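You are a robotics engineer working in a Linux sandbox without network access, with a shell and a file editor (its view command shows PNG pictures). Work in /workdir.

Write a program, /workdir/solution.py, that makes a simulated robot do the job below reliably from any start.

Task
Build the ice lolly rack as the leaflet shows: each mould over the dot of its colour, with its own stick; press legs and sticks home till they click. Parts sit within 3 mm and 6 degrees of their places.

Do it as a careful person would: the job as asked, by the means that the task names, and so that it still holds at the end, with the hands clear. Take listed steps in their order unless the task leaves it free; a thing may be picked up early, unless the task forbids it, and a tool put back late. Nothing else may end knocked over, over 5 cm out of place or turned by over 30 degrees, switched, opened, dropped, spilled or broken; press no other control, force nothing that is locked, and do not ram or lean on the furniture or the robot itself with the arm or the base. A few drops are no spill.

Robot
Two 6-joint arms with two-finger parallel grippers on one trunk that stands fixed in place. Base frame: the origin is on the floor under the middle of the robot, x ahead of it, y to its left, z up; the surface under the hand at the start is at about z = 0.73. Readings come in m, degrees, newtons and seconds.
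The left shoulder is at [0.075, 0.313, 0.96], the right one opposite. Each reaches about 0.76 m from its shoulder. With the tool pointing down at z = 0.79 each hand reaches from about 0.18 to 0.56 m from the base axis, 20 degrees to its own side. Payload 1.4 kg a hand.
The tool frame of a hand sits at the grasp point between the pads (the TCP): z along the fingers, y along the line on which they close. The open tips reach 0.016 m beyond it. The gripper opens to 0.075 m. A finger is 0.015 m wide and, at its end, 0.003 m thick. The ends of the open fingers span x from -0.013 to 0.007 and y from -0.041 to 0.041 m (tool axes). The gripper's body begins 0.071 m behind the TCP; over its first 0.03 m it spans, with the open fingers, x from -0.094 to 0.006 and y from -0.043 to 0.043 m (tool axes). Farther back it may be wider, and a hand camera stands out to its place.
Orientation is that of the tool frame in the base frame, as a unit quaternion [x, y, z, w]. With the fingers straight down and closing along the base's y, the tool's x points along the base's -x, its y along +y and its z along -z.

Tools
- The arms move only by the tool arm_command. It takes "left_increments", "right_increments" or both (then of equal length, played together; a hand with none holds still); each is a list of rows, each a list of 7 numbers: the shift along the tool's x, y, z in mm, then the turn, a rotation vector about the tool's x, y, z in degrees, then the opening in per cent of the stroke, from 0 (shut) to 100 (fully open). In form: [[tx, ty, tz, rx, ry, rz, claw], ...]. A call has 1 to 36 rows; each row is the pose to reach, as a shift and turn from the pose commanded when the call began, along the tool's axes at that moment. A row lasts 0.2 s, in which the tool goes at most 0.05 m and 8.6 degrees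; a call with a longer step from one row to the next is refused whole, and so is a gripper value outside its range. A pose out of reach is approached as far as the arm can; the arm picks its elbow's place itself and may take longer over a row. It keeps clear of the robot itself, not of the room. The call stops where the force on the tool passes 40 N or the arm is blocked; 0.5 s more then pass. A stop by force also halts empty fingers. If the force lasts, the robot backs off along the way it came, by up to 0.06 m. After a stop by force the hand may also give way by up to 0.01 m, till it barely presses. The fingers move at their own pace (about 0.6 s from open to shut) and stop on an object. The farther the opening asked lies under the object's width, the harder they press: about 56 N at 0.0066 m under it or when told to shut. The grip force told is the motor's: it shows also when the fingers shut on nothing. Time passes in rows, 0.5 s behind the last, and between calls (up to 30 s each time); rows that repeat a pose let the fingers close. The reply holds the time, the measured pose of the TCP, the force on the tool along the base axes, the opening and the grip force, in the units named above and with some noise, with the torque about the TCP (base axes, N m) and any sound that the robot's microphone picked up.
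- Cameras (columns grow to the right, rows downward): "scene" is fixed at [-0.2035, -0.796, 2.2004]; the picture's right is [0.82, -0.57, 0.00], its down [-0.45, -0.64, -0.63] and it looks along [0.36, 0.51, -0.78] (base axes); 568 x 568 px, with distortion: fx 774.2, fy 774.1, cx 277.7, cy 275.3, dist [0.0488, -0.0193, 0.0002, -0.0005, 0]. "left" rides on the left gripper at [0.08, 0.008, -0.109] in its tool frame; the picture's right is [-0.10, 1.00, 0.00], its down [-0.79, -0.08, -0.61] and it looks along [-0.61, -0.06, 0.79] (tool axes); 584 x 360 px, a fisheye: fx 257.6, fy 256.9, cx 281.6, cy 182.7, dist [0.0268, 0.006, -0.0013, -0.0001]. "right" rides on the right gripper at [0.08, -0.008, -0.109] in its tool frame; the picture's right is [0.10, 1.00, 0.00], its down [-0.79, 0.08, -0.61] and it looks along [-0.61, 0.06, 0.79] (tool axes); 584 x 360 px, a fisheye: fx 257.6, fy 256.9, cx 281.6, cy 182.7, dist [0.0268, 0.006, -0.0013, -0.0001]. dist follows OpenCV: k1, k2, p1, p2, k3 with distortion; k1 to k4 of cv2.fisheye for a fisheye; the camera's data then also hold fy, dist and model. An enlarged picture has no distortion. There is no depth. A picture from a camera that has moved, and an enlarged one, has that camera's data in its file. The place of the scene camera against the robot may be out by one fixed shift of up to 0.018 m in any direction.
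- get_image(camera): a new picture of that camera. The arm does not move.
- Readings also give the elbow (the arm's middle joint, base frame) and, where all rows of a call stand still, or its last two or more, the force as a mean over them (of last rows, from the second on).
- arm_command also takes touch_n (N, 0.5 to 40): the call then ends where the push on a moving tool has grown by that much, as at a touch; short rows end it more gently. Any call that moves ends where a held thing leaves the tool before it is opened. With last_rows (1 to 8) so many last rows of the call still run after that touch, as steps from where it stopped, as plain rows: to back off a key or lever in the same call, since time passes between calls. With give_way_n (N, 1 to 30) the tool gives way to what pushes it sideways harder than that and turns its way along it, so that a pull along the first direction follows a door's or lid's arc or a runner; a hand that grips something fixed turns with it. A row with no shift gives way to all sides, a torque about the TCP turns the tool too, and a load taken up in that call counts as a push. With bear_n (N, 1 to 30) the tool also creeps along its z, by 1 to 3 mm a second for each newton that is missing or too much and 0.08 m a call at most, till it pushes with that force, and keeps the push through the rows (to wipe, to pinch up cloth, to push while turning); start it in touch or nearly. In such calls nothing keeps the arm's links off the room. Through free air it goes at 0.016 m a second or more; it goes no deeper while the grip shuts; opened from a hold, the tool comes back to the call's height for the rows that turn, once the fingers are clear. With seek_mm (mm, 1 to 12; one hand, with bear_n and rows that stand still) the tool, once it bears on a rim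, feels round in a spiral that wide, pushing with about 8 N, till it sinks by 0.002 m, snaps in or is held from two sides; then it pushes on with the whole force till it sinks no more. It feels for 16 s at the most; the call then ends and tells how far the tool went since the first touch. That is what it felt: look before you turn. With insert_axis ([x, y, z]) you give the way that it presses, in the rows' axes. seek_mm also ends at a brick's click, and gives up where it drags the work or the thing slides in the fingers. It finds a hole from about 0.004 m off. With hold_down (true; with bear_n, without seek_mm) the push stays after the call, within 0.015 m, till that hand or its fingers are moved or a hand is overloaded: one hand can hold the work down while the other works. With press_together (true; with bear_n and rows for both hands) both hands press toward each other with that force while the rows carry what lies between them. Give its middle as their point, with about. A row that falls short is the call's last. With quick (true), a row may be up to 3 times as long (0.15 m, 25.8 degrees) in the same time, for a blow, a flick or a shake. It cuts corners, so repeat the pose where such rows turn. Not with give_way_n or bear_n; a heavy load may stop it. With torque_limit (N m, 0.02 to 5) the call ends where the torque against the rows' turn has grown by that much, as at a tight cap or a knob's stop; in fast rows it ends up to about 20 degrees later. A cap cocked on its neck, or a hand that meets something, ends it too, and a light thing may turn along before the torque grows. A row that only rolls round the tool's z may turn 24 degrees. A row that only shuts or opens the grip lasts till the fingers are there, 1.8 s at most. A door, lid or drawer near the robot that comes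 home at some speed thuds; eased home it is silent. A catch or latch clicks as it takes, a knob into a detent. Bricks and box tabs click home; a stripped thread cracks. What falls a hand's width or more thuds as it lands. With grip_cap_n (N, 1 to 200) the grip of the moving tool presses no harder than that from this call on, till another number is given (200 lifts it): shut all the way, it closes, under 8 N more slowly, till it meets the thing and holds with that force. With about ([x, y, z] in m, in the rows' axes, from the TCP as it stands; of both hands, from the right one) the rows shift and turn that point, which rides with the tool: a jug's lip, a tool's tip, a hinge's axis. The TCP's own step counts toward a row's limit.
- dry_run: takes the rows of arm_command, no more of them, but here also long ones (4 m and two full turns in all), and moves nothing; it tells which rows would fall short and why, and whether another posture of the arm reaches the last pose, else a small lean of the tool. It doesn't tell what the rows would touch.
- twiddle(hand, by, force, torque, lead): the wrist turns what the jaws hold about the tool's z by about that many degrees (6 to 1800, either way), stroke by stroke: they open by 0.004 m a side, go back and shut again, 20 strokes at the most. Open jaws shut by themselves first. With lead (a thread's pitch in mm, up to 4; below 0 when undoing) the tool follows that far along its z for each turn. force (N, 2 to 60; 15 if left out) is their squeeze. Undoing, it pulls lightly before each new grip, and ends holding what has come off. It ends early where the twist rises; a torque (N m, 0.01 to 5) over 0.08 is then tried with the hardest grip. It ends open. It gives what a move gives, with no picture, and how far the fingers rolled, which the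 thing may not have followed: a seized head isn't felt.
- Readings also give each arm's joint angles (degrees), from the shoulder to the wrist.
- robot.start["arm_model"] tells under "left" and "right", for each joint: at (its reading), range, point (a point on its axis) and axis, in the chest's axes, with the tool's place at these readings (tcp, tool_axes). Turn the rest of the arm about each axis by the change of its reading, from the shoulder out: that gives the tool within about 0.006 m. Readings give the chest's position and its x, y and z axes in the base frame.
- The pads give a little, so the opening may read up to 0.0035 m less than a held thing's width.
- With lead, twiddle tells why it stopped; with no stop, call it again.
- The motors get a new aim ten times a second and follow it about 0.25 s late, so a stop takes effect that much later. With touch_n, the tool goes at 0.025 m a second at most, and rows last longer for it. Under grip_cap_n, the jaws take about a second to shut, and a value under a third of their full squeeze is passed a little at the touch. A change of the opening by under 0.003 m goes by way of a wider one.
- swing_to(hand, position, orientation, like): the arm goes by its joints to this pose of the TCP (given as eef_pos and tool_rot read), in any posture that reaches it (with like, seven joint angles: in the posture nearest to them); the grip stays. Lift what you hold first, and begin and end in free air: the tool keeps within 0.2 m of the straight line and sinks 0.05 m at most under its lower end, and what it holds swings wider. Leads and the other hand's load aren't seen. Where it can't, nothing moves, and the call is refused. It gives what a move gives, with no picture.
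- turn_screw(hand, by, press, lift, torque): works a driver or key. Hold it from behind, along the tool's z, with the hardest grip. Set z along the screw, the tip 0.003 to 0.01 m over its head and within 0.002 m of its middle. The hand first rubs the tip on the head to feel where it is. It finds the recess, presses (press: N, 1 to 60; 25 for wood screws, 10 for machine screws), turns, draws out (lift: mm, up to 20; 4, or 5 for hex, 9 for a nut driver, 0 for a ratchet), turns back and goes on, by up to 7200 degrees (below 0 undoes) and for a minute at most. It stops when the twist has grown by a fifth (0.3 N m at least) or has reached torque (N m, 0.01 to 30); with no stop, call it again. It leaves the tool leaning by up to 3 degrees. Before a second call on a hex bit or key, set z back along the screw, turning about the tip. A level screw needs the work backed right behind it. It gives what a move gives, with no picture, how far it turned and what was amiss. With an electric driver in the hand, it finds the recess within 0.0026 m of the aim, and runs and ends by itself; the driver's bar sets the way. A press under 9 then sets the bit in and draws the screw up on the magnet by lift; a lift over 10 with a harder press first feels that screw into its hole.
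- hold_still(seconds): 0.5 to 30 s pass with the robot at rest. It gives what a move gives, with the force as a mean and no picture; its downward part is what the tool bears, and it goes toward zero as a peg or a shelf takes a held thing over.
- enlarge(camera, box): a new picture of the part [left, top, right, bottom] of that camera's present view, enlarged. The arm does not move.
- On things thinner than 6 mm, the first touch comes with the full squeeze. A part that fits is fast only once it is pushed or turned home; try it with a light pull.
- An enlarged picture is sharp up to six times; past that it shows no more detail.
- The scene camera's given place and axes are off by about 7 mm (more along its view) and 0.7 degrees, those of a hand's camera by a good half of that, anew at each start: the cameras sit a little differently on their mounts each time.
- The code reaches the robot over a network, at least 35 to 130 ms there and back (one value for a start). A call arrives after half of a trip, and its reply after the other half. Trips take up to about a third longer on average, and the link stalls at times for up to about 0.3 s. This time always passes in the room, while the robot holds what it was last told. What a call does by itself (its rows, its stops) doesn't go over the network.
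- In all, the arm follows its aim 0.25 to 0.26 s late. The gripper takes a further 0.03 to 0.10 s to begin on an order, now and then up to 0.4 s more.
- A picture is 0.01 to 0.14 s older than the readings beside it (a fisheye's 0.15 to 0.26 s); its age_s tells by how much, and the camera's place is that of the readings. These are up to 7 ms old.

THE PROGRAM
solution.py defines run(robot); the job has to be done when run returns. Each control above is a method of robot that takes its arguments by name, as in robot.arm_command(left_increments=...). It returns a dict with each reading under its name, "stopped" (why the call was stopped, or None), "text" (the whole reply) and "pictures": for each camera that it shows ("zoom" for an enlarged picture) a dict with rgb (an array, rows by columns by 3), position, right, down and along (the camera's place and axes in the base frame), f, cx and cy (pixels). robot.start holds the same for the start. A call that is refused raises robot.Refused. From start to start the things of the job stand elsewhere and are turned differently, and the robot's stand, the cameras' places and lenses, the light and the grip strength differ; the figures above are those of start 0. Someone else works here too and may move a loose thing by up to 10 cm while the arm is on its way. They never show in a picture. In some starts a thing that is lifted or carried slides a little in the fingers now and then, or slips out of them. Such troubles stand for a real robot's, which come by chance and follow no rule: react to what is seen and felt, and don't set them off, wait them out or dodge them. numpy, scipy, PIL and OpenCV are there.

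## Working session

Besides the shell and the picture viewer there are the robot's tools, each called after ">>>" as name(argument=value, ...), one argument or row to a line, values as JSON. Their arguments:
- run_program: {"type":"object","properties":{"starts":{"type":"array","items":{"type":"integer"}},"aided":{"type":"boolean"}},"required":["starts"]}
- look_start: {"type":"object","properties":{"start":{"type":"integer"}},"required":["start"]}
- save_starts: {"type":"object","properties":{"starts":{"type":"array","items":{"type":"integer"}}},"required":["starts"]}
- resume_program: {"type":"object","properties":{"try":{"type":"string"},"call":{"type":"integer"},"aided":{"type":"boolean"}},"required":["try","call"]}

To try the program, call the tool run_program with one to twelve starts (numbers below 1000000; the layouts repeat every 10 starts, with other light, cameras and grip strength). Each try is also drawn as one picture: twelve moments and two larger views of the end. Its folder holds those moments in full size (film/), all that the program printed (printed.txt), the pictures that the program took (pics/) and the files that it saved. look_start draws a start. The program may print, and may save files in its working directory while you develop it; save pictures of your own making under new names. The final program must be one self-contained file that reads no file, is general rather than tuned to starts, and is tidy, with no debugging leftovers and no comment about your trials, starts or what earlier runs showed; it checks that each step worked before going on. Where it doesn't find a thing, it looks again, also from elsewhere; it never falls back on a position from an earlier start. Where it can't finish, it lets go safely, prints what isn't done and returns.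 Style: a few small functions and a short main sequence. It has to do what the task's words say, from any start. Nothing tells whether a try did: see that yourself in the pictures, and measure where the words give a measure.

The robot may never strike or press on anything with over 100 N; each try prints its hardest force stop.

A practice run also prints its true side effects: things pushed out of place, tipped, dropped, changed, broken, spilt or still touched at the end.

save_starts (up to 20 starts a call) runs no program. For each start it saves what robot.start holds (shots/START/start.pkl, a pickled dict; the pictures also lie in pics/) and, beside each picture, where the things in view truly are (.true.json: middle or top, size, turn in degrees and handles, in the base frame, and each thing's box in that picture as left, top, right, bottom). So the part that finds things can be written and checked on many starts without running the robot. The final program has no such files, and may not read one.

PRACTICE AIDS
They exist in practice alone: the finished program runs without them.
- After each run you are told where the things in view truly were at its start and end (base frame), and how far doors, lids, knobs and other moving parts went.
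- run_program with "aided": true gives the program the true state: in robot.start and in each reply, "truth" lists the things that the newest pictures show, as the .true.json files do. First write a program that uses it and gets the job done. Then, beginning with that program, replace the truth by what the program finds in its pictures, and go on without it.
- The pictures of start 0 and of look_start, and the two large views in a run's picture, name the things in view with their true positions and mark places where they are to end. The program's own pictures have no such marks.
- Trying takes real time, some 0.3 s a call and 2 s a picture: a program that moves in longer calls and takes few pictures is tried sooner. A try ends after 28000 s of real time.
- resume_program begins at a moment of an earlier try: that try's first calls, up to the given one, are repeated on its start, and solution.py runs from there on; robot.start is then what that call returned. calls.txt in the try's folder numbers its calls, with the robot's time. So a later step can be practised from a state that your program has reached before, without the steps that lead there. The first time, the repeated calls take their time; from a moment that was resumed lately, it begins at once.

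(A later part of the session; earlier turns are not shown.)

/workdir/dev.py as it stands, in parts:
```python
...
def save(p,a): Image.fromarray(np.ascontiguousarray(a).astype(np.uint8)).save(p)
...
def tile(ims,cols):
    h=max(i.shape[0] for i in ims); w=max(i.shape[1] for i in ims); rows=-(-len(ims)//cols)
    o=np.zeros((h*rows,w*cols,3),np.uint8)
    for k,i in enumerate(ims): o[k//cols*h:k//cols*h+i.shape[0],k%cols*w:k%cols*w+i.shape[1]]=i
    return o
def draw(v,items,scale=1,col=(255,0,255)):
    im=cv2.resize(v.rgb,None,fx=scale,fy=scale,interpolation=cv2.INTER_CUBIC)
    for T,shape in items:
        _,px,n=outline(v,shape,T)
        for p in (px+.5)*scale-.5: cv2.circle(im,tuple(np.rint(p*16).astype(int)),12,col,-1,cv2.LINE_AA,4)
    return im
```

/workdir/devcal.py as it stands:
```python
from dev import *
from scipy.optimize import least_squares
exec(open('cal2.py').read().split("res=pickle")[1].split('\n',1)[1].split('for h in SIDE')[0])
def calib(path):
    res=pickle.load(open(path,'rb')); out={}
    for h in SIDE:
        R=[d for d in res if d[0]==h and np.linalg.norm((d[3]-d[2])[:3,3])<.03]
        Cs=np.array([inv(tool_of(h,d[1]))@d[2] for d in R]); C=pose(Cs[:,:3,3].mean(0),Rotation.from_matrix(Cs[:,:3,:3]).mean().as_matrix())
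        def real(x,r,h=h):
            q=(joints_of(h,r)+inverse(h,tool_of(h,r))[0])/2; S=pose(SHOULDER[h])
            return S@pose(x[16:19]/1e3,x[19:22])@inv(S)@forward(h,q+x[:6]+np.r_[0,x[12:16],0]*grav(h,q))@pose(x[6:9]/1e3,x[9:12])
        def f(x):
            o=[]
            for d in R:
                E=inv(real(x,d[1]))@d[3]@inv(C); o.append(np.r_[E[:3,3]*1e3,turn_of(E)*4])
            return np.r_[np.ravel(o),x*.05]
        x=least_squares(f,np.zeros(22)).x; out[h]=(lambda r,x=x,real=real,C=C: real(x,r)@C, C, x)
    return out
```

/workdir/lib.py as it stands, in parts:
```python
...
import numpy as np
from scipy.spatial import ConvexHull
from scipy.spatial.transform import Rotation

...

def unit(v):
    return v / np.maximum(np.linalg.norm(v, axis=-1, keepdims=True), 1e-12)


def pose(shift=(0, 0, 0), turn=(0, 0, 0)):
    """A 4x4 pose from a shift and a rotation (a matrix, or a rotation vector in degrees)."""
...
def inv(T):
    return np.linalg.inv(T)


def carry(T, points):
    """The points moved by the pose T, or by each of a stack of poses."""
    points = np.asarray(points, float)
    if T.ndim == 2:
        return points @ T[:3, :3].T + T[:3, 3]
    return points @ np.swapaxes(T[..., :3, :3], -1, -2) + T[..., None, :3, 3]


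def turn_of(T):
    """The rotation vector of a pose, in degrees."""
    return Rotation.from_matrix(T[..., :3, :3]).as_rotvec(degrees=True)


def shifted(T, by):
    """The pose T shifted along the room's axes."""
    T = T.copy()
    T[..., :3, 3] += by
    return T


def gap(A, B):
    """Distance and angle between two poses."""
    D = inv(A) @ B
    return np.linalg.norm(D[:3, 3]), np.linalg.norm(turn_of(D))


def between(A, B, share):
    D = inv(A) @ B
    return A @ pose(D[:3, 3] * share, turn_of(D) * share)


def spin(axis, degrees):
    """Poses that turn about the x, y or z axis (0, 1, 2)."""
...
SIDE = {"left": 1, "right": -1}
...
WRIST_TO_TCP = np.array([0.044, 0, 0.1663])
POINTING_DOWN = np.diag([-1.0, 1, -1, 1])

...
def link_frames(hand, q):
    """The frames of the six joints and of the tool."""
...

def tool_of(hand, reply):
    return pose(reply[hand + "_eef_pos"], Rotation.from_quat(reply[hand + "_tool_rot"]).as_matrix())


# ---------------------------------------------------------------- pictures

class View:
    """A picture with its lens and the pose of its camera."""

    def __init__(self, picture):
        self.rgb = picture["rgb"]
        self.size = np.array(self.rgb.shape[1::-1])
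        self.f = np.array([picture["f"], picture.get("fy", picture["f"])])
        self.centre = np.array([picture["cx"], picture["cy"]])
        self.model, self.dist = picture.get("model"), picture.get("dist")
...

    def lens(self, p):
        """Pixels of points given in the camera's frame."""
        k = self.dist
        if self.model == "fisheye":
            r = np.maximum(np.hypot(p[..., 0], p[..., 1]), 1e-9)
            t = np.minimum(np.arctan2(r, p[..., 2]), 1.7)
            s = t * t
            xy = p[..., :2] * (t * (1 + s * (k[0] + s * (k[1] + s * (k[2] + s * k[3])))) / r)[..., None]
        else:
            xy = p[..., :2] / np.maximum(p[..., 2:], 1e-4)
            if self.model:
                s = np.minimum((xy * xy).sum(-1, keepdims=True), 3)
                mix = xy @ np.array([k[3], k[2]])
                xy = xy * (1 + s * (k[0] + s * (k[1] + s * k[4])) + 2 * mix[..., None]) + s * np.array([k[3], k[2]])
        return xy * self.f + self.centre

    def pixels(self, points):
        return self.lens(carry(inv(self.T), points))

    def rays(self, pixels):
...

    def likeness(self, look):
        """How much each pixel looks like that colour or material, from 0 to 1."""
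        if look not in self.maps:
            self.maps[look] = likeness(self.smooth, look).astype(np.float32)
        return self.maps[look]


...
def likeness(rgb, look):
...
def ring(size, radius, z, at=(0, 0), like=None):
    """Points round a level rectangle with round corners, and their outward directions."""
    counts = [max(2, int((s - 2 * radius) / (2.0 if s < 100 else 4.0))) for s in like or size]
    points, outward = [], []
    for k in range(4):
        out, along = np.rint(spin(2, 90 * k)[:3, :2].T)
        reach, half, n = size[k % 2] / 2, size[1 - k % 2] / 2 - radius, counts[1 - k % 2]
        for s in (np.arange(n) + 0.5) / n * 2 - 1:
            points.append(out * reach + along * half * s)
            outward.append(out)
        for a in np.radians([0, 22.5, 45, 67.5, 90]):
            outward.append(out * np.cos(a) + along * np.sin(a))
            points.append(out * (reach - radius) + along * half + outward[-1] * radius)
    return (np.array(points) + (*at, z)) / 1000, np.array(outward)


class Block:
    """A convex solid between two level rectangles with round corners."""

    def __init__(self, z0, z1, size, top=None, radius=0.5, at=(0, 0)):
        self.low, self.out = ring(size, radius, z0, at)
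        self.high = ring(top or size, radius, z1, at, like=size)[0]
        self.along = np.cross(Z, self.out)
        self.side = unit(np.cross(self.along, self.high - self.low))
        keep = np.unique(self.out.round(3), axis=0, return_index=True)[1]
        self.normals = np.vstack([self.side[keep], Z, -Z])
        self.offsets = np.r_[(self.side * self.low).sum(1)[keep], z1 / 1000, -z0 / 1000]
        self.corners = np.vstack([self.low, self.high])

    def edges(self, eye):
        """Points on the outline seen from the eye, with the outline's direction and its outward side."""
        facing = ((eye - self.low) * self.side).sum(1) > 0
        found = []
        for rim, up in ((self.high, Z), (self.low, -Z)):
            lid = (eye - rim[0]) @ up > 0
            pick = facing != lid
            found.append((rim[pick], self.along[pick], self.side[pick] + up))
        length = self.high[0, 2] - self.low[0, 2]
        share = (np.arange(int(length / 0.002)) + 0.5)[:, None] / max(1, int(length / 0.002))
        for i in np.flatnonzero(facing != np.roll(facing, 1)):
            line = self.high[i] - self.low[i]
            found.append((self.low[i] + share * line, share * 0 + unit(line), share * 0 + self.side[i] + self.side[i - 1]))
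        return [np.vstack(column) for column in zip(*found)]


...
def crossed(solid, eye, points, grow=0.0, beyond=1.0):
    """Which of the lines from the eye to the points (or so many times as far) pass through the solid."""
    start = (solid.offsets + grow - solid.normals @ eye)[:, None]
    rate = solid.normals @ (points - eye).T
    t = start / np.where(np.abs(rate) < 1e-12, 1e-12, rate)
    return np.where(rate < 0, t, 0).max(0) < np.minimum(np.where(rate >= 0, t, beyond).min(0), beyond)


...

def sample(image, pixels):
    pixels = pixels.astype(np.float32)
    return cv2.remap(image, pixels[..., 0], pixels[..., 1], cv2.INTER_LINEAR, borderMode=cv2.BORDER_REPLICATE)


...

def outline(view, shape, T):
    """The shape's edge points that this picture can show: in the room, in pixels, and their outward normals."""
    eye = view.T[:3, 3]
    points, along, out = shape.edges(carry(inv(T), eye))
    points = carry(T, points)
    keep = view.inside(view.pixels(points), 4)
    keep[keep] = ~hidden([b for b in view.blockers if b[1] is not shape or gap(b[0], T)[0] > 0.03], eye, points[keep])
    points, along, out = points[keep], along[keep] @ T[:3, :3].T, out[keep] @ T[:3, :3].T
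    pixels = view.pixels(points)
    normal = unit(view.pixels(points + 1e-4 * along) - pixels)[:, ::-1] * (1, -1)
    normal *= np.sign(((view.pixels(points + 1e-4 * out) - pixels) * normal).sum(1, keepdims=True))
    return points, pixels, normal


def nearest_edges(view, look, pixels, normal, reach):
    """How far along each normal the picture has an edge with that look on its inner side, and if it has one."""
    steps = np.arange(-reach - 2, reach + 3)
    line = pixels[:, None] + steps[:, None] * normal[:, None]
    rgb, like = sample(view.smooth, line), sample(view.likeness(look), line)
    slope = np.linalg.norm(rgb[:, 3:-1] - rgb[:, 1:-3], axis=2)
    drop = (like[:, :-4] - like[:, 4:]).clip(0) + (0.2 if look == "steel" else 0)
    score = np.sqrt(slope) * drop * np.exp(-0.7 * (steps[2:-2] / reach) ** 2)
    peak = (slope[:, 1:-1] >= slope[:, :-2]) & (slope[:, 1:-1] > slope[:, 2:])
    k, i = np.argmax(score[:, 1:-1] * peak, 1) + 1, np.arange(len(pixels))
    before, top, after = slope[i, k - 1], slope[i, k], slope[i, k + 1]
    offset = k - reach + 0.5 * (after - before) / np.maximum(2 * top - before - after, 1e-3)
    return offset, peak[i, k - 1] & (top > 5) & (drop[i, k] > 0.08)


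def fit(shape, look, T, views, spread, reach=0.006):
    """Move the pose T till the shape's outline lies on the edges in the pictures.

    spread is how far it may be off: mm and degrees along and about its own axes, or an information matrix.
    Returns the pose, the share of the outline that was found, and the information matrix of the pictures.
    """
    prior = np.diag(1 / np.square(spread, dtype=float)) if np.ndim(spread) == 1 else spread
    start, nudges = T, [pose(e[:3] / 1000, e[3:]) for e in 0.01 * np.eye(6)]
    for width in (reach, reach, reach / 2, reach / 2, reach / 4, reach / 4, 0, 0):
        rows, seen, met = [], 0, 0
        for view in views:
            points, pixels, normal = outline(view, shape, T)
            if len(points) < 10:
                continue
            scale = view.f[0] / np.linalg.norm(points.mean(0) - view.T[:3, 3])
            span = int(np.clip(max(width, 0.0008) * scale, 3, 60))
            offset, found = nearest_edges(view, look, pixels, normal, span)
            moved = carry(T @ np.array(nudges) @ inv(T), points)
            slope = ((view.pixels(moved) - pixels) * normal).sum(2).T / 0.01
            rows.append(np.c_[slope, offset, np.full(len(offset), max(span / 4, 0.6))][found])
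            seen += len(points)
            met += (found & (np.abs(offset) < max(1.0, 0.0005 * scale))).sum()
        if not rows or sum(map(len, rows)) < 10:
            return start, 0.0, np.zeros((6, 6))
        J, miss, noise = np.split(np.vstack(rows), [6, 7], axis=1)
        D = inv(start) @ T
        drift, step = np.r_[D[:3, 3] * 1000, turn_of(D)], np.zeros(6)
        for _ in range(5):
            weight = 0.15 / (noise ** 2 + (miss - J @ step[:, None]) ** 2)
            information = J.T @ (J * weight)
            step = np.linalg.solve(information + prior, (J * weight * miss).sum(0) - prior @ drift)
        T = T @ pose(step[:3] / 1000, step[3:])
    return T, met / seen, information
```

```bash
cd /workdir; mkdir -p old; cp -r src old/src1; cp lib.py old/lib1.py; mv t[1-7].py cal[123].py devcal.py shapefit.py old/
python3 - <<'E'
import re
s=open('src/a_geom.py').read()
s=s.replace('''def shifted(T, by):''','''def nudge(step):
    """The pose for a step of three shifts in mm and three turns in degrees."""
    return pose(np.asarray(step[:3]) / 1000, step[3:])


def step_of(T):
    return np.concatenate([T[..., :3, 3] * 1000, turn_of(T)], -1)


def shifted(T, by):''')
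s=s.replace('''    T = T.copy()
    T[..., :3, 3] += by
    return T
''','''    move = np.zeros(np.shape(by)[:-1] + (4, 4))
    move[..., :3, 3] = by
    return T + move
''')
s=s.replace('''    return np.linalg.norm(D[:3, 3]), np.linalg.norm(turn_of(D))


def between(A, B, share):
    D = inv(A) @ B
    return A @ pose(D[:3, 3] * share, turn_of(D) * share)
''','''    return length(D[..., :3, 3]), length(turn_of(D))


def line(A, B, step=0.01, degrees=3):
    """Poses along the straight way from A to B, without A."""
    far, angle = gap(A, B)
    count = int(max(far / step, angle / degrees)) + 1
    return np.array([A @ nudge(step_of(inv(A) @ B) * (k + 1) / count) for k in range(count)])
''')
s=s.replace('''def unit(v):
    return v / np.maximum(np.linalg.norm(v, axis=-1, keepdims=True), 1e-12)
''','''def length(v):
    return np.linalg.norm(v, axis=-1)


def unit(v):
    return v / np.maximum(length(v), 1e-12)[..., None]
''')
i=s.index('def tool_of')
s=s[:i]+'''def tool_of(hand, reply):
    return pose(reply[hand + "_eef_pos"], Rotation.from_quat(reply[hand + "_tool_rot"]).as_matrix())


def weight_torques(hand, q):
    """The torque of the arm's own weight on each joint."""
    frames, torques, mass, moment = link_frames(hand, q), [], 0, 0
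    for F, axis, (kg, middle) in list(zip(frames, (Z, Y, Y, Y, -X, Z), LINK_WEIGHTS))[::-1]:
        mass, moment = mass + kg, moment + kg * (F[..., :3, :3] @ middle + F[..., :3, 3])
        torques.append((np.cross(moment - mass * F[..., :3, 3], -9.81 * Z) * (F[..., :3, :3] @ axis)).sum(-1))
    return np.stack(torques[::-1], -1)
'''
s=s.replace('''POINTING_DOWN = np.diag''','''LINK_WEIGHTS = [(0, (0, 0, 0)), (1.4, (0, 0, 0.13)), (1.0, (0.12, 0, 0.05)), (0.45, (0.02, 0, -0.05)),
                (0.35, (0, 0, -0.02)), (0.8, (0.01, 0, 0.08))]
POINTING_DOWN = np.diag''')
s=s.replace("from scipy.spatial import ConvexHull\n","from scipy.optimize import least_squares\nfrom scipy.spatial.distance import cdist\n")
open('src/a_geom.py','w').write(s)
E
cat > src/c_shape.py <<'E'


# ---------------------------------------------------------------- shapes (sizes in mm, frames in m)

BEVELS = unit(np.array([(x, y, z) for x in (-1, 0, 1) for y in (-1, 0, 1) for z in (-1, 0, 1) if x or y or z], float))


def ring(size, radius, z, at=(0, 0), like=None):
    """Points round a level rectangle with round corners, and their outward directions."""
    counts = [int(np.clip((s - 2 * radius) / (2.0 if s < 100 else 4.0), 2, 80)) for s in like or size]
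    points, outward = [], []
    for k in range(4):
        out, along = np.rint(spin(2, 90 * k)[:3, :2].T)
        reach, half, n = size[k % 2] / 2, size[1 - k % 2] / 2 - radius, counts[1 - k % 2]
        for s in (np.arange(n) + 0.5) / n * 2 - 1:
            points.append(out * reach + along * half * s)
            outward.append(out)
        for a in np.radians([0, 22.5, 45, 67.5, 90]):
            outward.append(out * np.cos(a) + along * np.sin(a))
            points.append(out * (reach - radius) + along * half + outward[-1] * radius)
    return (np.array(points) + (*at, z)) / 1000, np.array(outward)


class Block:
    """A convex solid between two level rectangles with round corners."""

    def __init__(self, z0, z1, size, top=None, radius=0.5, at=(0, 0)):
        self.low, self.out = ring(size, radius, z0, at)
        self.high = ring(top or size, radius, z1, at, like=size)[0]
        self.along = np.cross(Z, self.out)
        self.side = unit(np.cross(self.along, self.high - self.low))
        self.corners = np.vstack([self.low, self.high])
        self.normals = np.unique(np.vstack([self.side, BEVELS]).round(4), axis=0)
        self.offsets = (self.corners @ self.normals.T).max(0)
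        self.box = np.array([(x, y, z) for x in (0, 1) for y in (0, 1) for z in (0, 1)]) \
            * np.ptp(self.corners, axis=0) + self.corners.min(0)

    def distance(self, points):
        return (points @ self.normals.T - self.offsets).max(-1)

    def crossed(self, eye, points, grow=0.0, beyond=1.0):
        """Which of the lines from the eye to the points (or so many times as far) pass through the solid."""
        start = (self.offsets + grow - self.normals @ eye)[:, None]
        rate = self.normals @ (points - eye).T
        t = start / np.where(np.abs(rate) < 1e-12, 1e-12, rate)
        return np.where(rate < 0, t, 0).max(0) < np.minimum(np.where(rate >= 0, t, beyond).min(0), beyond)

    def edges(self, eye):
        """Points on the outline seen from the eye, with the outline's direction and its outward side."""
        facing = ((eye - self.low) * self.side).sum(1) > 0
        found = []
        for rim, up in ((self.high, Z), (self.low, -Z)):
            pick = facing != ((eye - rim[0]) @ up > 0)
            found.append((rim[pick], self.along[pick], self.side[pick] + up))
        count = int((self.high[0, 2] - self.low[0, 2]) / 0.002)
        share = (np.arange(count) + 0.5)[:, None] / max(1, count)
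        for i in np.flatnonzero(facing != np.roll(facing, 1)):
            rise = self.high[i] - self.low[i]
            found.append((self.low[i] + share * rise, share * 0 + unit(rise), share * 0 + self.side[i] + self.side[i - 1]))
        return [np.vstack(column) for column in zip(*found)]

    def skin(self):
        """Points on the solid's sides, with their outward directions."""
        count = int((self.high[0, 2] - self.low[0, 2]) / 0.007) + 2
        return np.linspace(self.low, self.high, count).reshape(-1, 3), np.tile(self.out, (count, 1))


def box(x, y, z):
    return Block(*z, (x[1] - x[0], y[1] - y[0]), at=(np.mean(x), np.mean(y)))


def thinned(points, spacing):
    """The indices of one point in each cell of a grid."""
    return np.unique(np.rint(points / spacing), axis=0, return_index=True)[1]


class Shape:
    """A thing made of solids. If it has rims, those of its top face are what is looked for in pictures."""

    def __init__(self, solids, rims=(), holes=()):
        self.solids = solids
        self.corners = np.vstack([s.corners for s in solids])
        self.middle = (self.corners.min(0) + self.corners.max(0)) / 2
        self.radius = length(self.corners - self.middle).max()
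        self.rim = [np.vstack(column) for column in zip(*(list(rims) + [(p, -n) for p, n in holes]))]

    def distance(self, points):
        return np.min([solid.distance(points) for solid in self.solids], 0)

    def skin(self, spacing):
        points, out = (np.vstack(column) for column in zip(*(solid.skin() for solid in self.solids)))
        keep = thinned(points, spacing)
        return points[keep], out[keep]

    def edges(self, eye):
        if self.rim:
            points, out = self.rim
            keep = eye[2] - points[:, 2] > 0.12 * length(eye - points)
            return points[keep], np.cross(Z, out[keep]), out[keep]
        found = []
        for solid in self.solids:
            points, along, out = solid.edges(eye)
            free = np.ones(len(points), bool)
            for other in self.solids:
                if other is not solid:
                    free &= ~other.crossed(eye, points, 0.0003, 9)
            found.append((points[free], along[free], out[free]))
        return [np.vstack(column) for column in zip(*found)]


def solids_near(things, low, high):
    """The solids of the things, a list of (pose, shape), that reach into a box; each with its own box."""
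    for T, shape in things:
        for solid in shape.solids:
            corners = carry(T, solid.box)
            if (corners.min(0) < high).all() and (corners.max(0) > low).all():
                yield inv(T), solid, corners.min(0), corners.max(0)


def clearance(balls, things, others=(), most=0.03):
    """How far each set of balls (x, y, z, radius) keeps from the things and from other balls, up to the most."""
    flat = balls.reshape(-1, 4)
    centre, reach = flat[:, :3], flat[:, 3:] + most
    lows, highs, free = (centre - reach).T.copy(), (centre + reach).T.copy(), np.full(len(flat), most)

    def within(low, high):
        return np.flatnonzero(((highs > low[:, None]) & (lows < high[:, None])).all(0))

    for back, solid, low, high in solids_near(things, lows.min(1), highs.max(1)):
        i = within(low, high)
        free[i] = np.minimum(free[i], solid.distance(carry(back, centre[i])) - flat[i, 3])
    for k in range(0, len(others), 25):
        group = others[k:k + 25]
        i = within((group[:, :3] - group[:, 3:]).min(0), (group[:, :3] + group[:, 3:]).max(0))
        free[i] = np.minimum(free[i], (cdist(centre[i], group[:, :3]) - group[:, 3]).min(1) - flat[i, 3])
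    return free.reshape(balls.shape[:-1]).min(-1)


def hidden(things, eye, points, grow=0.0015):
    """Which points lie behind one of the things."""
    behind = np.zeros(len(points), bool)
    span = np.vstack([points, eye])
    for back, solid, _, _ in solids_near(things, span.min(0), span.max(0)):
        behind |= solid.crossed(carry(back, eye), carry(back, points), grow)
    return behind
E
cat > src/d_model.py <<'E'


# ---------------------------------------------------------------- the parts, the furniture and the robot's body

HOLE_Y = [100, 60, 20, -20, -60, -100]
DOT_X, SLOT_Y = -37.7, 137
BOARD_Z, TABLE_Z = -18, -29

# The room's frame lies in the middle of the rack base's top face, with x across it and the dots on the side of -x.
BASE = Shape([Block(-18, 0, (91.7, 303.6), radius=12.5)],
             rims=[ring((91.7, 303.6), 12.5, 0)],
             holes=[ring((58.4, 242.3), 7.7, 0)] + [ring((37, 9.1), 1, 0, (0, y)) for y in (SLOT_Y, -SLOT_Y)]
             + [ring((9.6, 9.6), 4.8, 0, (DOT_X, y)) for y in HOLE_Y])
PLATE = Shape([Block(-6, 0, (56, 298), radius=8.5)],
              rims=[ring((56, 298), 8.5, 0)],
              holes=[ring((40.7, 25.1), 5, 0, (0, y)) for y in HOLE_Y]
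              + [ring((21.3, 9.7), 1, 0, (0, y)) for y in (SLOT_Y, -SLOT_Y)])
PAN = Shape([Block(0, 23, (56, 240), radius=7)])
LEG = Shape([Block(-14, 0, (36, 8)), Block(0, 72, (56, 8)), Block(72, 82, (20, 8))])
MOULD = Shape([Block(-65, -63, (32, 16), (34, 18), radius=6), Block(-63, 0, (34, 18), (40, 23.6), radius=6.5),
               Block(0, 2.4, (48, 30), radius=7), Block(2.4, 15, (39.8, 23.9), radius=6)])
STICK = Shape([Block(-58, -5.8, (11.9, 2.6), radius=0.8), Block(-5.8, 0, (33, 17), radius=4),
               Block(0, 2.8, (46, 28), radius=7), Block(2.8, 36.3, (20, 9.6), radius=4),
               Block(36.3, 37.8, (20, 9.6), (18, 7.6), radius=3.5)])


def wooden_rack(x, side):
    posts = [box(x, sorted(side * np.array(y)), (-18, 47)) for y in ((164, 170), (421, 427))]
    rails = [box(edge, sorted((side * 164, side * 427)), (38, 47)) for edge in ((x[0], x[0] + 8), (x[1] - 8, x[1]))]
    return posts + rails


GROUND = [(pose(), Shape([box((-230, 900), (-790, 900), (-80, TABLE_Z)), box((-190, 152), (-432, 432), (-40, BOARD_Z))]))]
FURNITURE = [(pose(), Shape(wooden_rack((77, 123), -1) + wooden_rack((74, 126), 1))),
             (pose(), Shape([box((-177, 210), (480, 730), (-29, 25)), box((-150, 190), (510, 700), (25, 50)),
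                             box((380, 700), (-350, 350), (-29, 70)), box((200, 380), (-210, 210), (-29, 30))])),
             (pose((0.155, 0, -0.029), (0, 30, 0)), Shape([box((0, 20), (-212, 212), (0, 315))]))]
STAND = Shape([box((-200, 160), (-420, 420), (810, 870)), box((-60, 60), (-60, 60), (870, 1700))])


def row_of_balls(a, b, radius):
    count = int(length(np.subtract(a, b)) / (1.5 * radius) + 1.8)
    return np.c_[np.linspace(a, b, count), np.full(count, radius)] / 1000


def finger_balls():
    """The finger on the side of +y, with the grip shut."""
    rows = []
    for z in (14.4, 11.5, 8, 4, -1, -7, -14, -22, -31, -41, -52):
        r = np.interp(z, (-50, -10, 16), (12.5, 4.5, 1.5))
        back = np.interp(z, (-50, -38, -22, 16), (-97, -56, -37, -3))
        rows.append(row_of_balls((7 - r, r, z), (back + r, r, z), r))
    return np.vstack(rows)


FINGER = finger_balls()
PALM = np.vstack([row_of_balls((-3, y, -75), (-89, y, -75), 14) for y in (-33, -11, 11, 33)]
                 + [row_of_balls((-44, 0, -100), (-44, 0, -190), 32), row_of_balls((-84, 0, -97), (-84, 0, -97), 20),
                    row_of_balls((-10, 0, -124), (65, 0, -124), 9)]
                 + [row_of_balls((88, -10, z), (88, 10, z), 17) for z in (-118, -126)])
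LINK_BALLS = {1: row_of_balls((0, 0, 110), (0, 0, 264), 50), 2: row_of_balls((0, 0, 55), (245, 0, 60), 48),
              4: row_of_balls((-10, 0, 0), (80, 0, 0), 37)}


def carry_balls(T, balls):
    centres = carry(T, balls[..., :3])
    return np.concatenate([centres, np.broadcast_to(balls[..., 3:], centres.shape[:-1] + (1,))], -1)


def finger_pair(opening):
    """The balls of both fingers for an opening, or for each of several."""
    finger = FINGER + np.asarray(opening)[..., None, None] * (0, 0.5, 0, 0)
    return np.concatenate([finger, finger * (1, -1, 1, 1)], -2)
E
python3 - <<'E'
s=open('/workdir/src/b_view.py').read()
a=s.index('class View'); b=s.index('    def lens')
s=s[:a]+'''def camera_of(picture):
    u, _, vt = np.linalg.svd(np.array([picture[k] for k in ("right", "down", "along")]).T)
    return pose(picture["position"], u @ vt)


def sample(image, pixels):
    pixels = pixels.astype(np.float32)
    return cv2.remap(image, pixels[..., 0], pixels[..., 1], cv2.INTER_LINEAR, borderMode=cv2.BORDER_REPLICATE)


class View:
    """A picture with its lens, the pose of its camera, and the depth of the robot's own body in it."""

    def __init__(self, picture, T, balls=(), white=1.0):
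        self.rgb, self.T, self.white, self.maps = picture["rgb"], T, white, {}
        self.size = np.array(self.rgb.shape[1::-1])
        self.f = np.array([picture["f"], picture.get("fy", picture["f"])])
        self.centre = np.array([picture["cx"], picture["cy"]])
        self.dist = picture["dist"] if picture.get("model") == "fisheye" else None
        self.smooth = cv2.GaussianBlur(self.rgb.astype(np.float32), (0, 0), 0.8)
        self.depth = np.full(self.rgb.shape[:2], 9, np.float32)
        for ball in sorted(carry_balls(inv(T), balls), key=lambda b: -length(b[:3])) if len(balls) else ():
            if ball[2] > ball[3] + 0.015 and ball[2] > 0.3 * length(ball[:3]):
                middle, *sides = self.lens(ball[:3] + ball[3] * np.array([0 * X, X, Y, -Z]))
                cv2.circle(self.depth, tuple(np.rint(middle).astype(int)), int(1.3 * length(sides - middle).max() + 2),
                           float(length(ball[:3])), -1)

'''+s[b:]
a=s.index('    def lens'); b=s.index('    def likeness')
s=s[:a]+'''    def lens(self, p):
        """Pixels of points given in the camera's frame."""
        if self.dist is None:
            return p[..., :2] / np.maximum(p[..., 2:], 1e-4) * self.f + self.centre
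        k, r = self.dist, np.maximum(np.hypot(p[..., 0], p[..., 1]), 1e-9)
        t = np.minimum(np.arctan2(r, p[..., 2]), 1.7)
        s = t * t
        return p[..., :2] * (t * (1 + s * (k[0] + s * (k[1] + s * (k[2] + s * k[3])))) / r)[..., None] * self.f + self.centre

    def pixels(self, points):
        return self.lens(carry(inv(self.T), points))

    def shows(self, points, pixels):
        """Which points lie in the picture and not behind the robot."""
        held = pixels.clip(4, self.size - 5)
        column, row = np.moveaxis(held.astype(int), -1, 0)
        return (held == pixels).all(-1) & (length(points - self.T[:3, 3]) < self.depth[row, column])

'''+s[b:]
s=s.replace("likeness(self.smooth, look)","likeness(self.smooth / self.white, look)")
open('/workdir/src/b_view.py','w').write(s)

s=open('/workdir/src/e_fit.py').read()
a=s.index('def sample'); b=s.index('def nearest_edges')
s=s[:a]+'''def outline(view, shape, T, things=()):
    """The shape's edge points that this picture can show: in the room, in pixels, and their outward normals."""
    eye = view.T[:3, 3]
    points, along, out = shape.edges(carry(inv(T), eye))
    points = carry(T, points)
    keep = view.shows(points, view.pixels(points))
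    keep[keep] = ~hidden(things, eye, points[keep])
    points, along, out = points[keep], along[keep] @ T[:3, :3].T, out[keep] @ T[:3, :3].T
    pixels = view.pixels(points)
    normal = unit(view.pixels(points + 1e-4 * along) - pixels)[:, ::-1] * (1, -1)
    normal *= np.sign(((view.pixels(points + 1e-4 * out) - pixels) * normal).sum(1, keepdims=True))
    return points, pixels, normal


'''+s[b:]
s=s.replace("def fit(shape, look, T, views, spread, reach=0.006):","def fit(shape, look, T, views, spread, reach=0.006, things=()):")
s=s.replace("outline(view, shape, T)\n","outline(view, shape, T, things)\n")
s=s.replace("[pose(e[:3] / 1000, e[3:]) for e in 0.01 * np.eye(6)]","np.array([nudge(e) for e in 0.01 * np.eye(6)])").replace("np.array(nudges)","nudges")
s=s.replace('''        D = inv(start) @ T
        drift, step = np.r_[D[:3, 3] * 1000, turn_of(D)], np.zeros(6)''','''        drift, step = step_of(inv(start) @ T), np.zeros(6)''').replace("T @ pose(step[:3] / 1000, step[3:])","T @ nudge(step)")
s+='''

def evidence(look, views, grid):
    """How much each point of a grid has that look, on average over the pictures that show it."""
    flat = grid.reshape(grid.shape[0], -1, 3)
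    total, count = 0, 0.2
    for view in views:
        pixels = view.pixels(flat)
        shown = view.shows(flat, pixels)
        total, count = total + shown * sample(view.likeness(look), pixels), count + shown
    return (total / count).reshape(grid.shape[:3])


def guesses(shape, look, views, turns, low, high, count):
    """The poses, with the shape's origin in a box and one of the turns, that suit the pictures best."""
    if shape.rim:
        points, out = (column[thinned(shape.rim[0], 0.014)] for column in shape.rim)
    else:
        points, out = shape.skin(shape.radius / 5)
    halo = points + 0.006 * out
    probes = np.vstack([points - 0.003 * out, halo if shape.rim else halo[shape.distance(halo) > 0.004]])
    weights = np.where(np.arange(len(probes)) < len(points), 1 / len(points), -0.7 / (len(probes) - len(points)))
    cell = 0.005
    offsets = np.rint(carry(turns, probes) / cell).astype(int)
    before, after = offsets.min((0, 1)).clip(None, 0), offsets.max((0, 1)).clip(0)
    spots = np.stack(np.meshgrid(*(np.arange(n + 1) for n in np.rint(np.subtract(high, low) / cell).astype(int)),
                                 indexing="ij"), -1).reshape(-1, 3)
    grid = np.stack(np.meshgrid(*(np.arange(a, b + 1) for a, b in zip(before, spots[-1] + after)), indexing="ij"), -1)
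    volume = evidence(look, views, grid * cell + low).astype(np.float32)
    stride = np.array(volume.strides) // volume.itemsize
    volume, index = volume.ravel(), (spots - before) @ stride
    core = np.mean([volume[index + step] for step in offsets[0, length(probes) < length(probes).min() + 0.01] @ stride], 0)
    keep = np.argsort(-core)[:int(6e7 / offsets[..., 0].size)]
    spots, index = spots[keep], index[keep]
    scores = np.array([weights @ volume[index + steps[:, None]] for steps in offsets @ stride])
    best = np.unravel_index(np.argsort(-scores.ravel())[:3000], scores.shape)
    poses, found = shifted(turns[best[0]], spots[best[1]] * cell + low), []
    while len(poses) and len(found) < count:
        found.append(poses[0])
        poses = poses[length(carry(poses, shape.solids[0].box) - carry(poses[0], shape.solids[0].box)).max(1) > 0.015]
    return found
'''
open('/workdir/src/e_fit.py','w').write(s)
E
cat > exp/none.py <<'E'
E
./build.sh exp/none.py
cat > t1.py <<'E'
from dev import *
import time
for i in range(10):
    d=pickle.load(open(f'shots/{i}/start.pkl','rb'))
    c=[t for t in json.load(open(f'shots/{i}/pics/000_right.true.json'))['things'] if t['name']=='rack plate'][0]['centre']
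    for h in SIDE:
        t=time.time()
        p=d['pictures'][h]; Tt=tool_of(h,d); v=View(p,camera_of(p),carry_balls(Tt,np.vstack([finger_pair(.075),PALM])))
        G=guesses(BASE,'white',[v],spin(2,np.arange(-30,31,3)),(.25,-.25,.759),(.65,.25,.759),5)
        t1=time.time()
        R=[fit(BASE,'white',T,[v],[20,20,20,5,5,5],.008) for T in G]
        T,s,I=max(R,key=lambda r:r[1])
        print(i,h,np.round([r[1] for r in R],2),(T[:3,3]-[c[0]+.125,c[1],.759])*1e3,turn_of(T),'%.1f %.1f'%(t1-t,time.time()-t1))
E
python3 t1.py
```

```text
0 left [0.6  0.57 0.31 0.21 0.36] [-36.86  -7.11 -13.92] [-1.38  3.09 -5.68] 0.1 0.0
0 right [0.6  0.61 0.27 0.31 0.3 ] [24.14 29.94 -4.42] [ 0.6  -7.14 -2.18] 0.1 0.0
1 left [0.67 0.48 0.67 0.49 0.38] [-18.39 -14.     7.07] [-1.31  2.1  -0.99] 0.1 0.0
1 right [0.93 0.43 0.47 0.26 0.47] [-7.28 -6.8  -2.84] [-2.11  0.91  0.72] 0.1 0.0
2 left [0.78 0.78 0.4  0.37 0.32] [ 6.77  4.05 -0.34] [ 0.19 -2.13 -0.62] 0.1 0.0
2 right [0.62 0.65 0.46 0.42 0.49] [-23.88  16.83  10.74] [-1.57 -1.72  3.28] 0.1 0.0
3 left [0.8  0.53 0.4  0.43 0.4 ] [-8.32 -4.55 -6.42] [ 0.47  0.62 -1.7 ] 0.1 0.0
3 right [0.6  0.27 0.56 0.61 0.23] [-33.37   2.46  -0.71] [1.37 5.52 8.51] 0.1 0.1
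4 left [0.71 0.71 0.48 0.4  0.37] [-4.47  2.81 -4.53] [-0.16  1.69  0.58] 0.1 0.1
4 right [0.25 0.23 0.23 0.23 0.23] [-132.2  -239.73   15.23] [ 2.01 -2.27 -0.1 ] 0.1 0.1
5 left [0.95 0.95 0.21 0.17 0.95] [ 4.89 -3.5   3.68] [ 0.28 -1.73 -0.85] 0.1 0.1
5 right [0.92 0.92 0.43 0.26 0.51] [  7.87 -25.69  -8.35] [-1.24  1.49 -7.49] 0.1 0.1
6 left [0.95 0.46 0.45 0.25 0.41] [-13.69  -0.28  -2.38] [-1.01  2.8   1.65] 0.1 0.1
6 right [0.98 0.45 0.15 0.23 0.46] [-3.73  1.76  0.35] [ 1.54  2.01 -3.43] 0.1 0.1
7 left [0.57 0.62 0.47 0.47 0.29] [ 11.83 -21.33  -1.57] [ 0.55 -6.08  2.83] 0.1 0.1
7 right [0.97 0.46 0.45 0.46 0.3 ] [-3.05  0.41  3.98] [ 1.61  1.34 -1.28] 0.1 0.1
8 left [0.22 0.62 0.26 0.21 0.19] [-23.7   -0.57   1.32] [-1.54  4.36 -4.09] 0.1 0.1
8 right [0.98 0.5  0.44 0.16 0.98] [ 2.78  8.64 -1.08] [1.39 0.62 0.22] 0.1 0.1
9 left [0.95 0.42 0.95 0.45 0.22] [ 7.59 -9.91 -0.56] [-0.62 -2.43 -1.24] 0.1 0.1
9 right [0.99 0.47 0.33 0.99 0.43] [21.12 -0.52 -8.71] [-0.33 -1.19 -4.19] 0.1 0.1
```

```bash
cd /workdir; cat > t1.py <<'E'
from dev import *
import time
ims=[]
for i,h in ((0,'left'),(0,'right'),(3,'right'),(2,'right'),(4,'right'),(7,'left')):
    d=pickle.load(open(f'shots/{i}/start.pkl','rb'))
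    p=d['pictures'][h]; Tt=tool_of(h,d); v=View(p,camera_of(p),carry_balls(Tt,np.vstack([finger_pair(.075),PALM])))
    G=guesses(BASE,'white',[v],spin(2,np.arange(-30,31,3)),(.25,-.25,.759),(.65,.25,.759),5)
    R=[fit(BASE,'white',T,[v],[20,20,20,5,5,5],.008) for T in G]
    T,s,I=max(R,key=lambda r:r[1])
    print(s,[round(fit(BASE,'white',T,[v],[20,20,20,5,5,5],r)[1],2) for r in (.004,.008,.016)])
    im=draw(v,[(T,BASE)]); m=v.depth<1; im[m]=im[m]*.7+[0,70,0]; ims.append(im)
save('v/a.png',tile(ims,2))
E
python3 t1.py
```

```text
0.5991253644314869 [np.float64(0.61), np.float64(0.61), np.float64(0.8)]
0.6125827814569537 [np.float64(0.62), np.float64(0.61), np.float64(0.62)]
0.6145675265553869 [np.float64(0.61), np.float64(0.61), np.float64(0.92)]
0.6462686567164179 [np.float64(0.65), np.float64(0.65), np.float64(0.97)]
0.24963072378138848 [np.float64(0.25), np.float64(0.25), np.float64(0.25)]
0.6151560178306092 [np.float64(0.61), np.float64(0.61), np.float64(0.92)]
```

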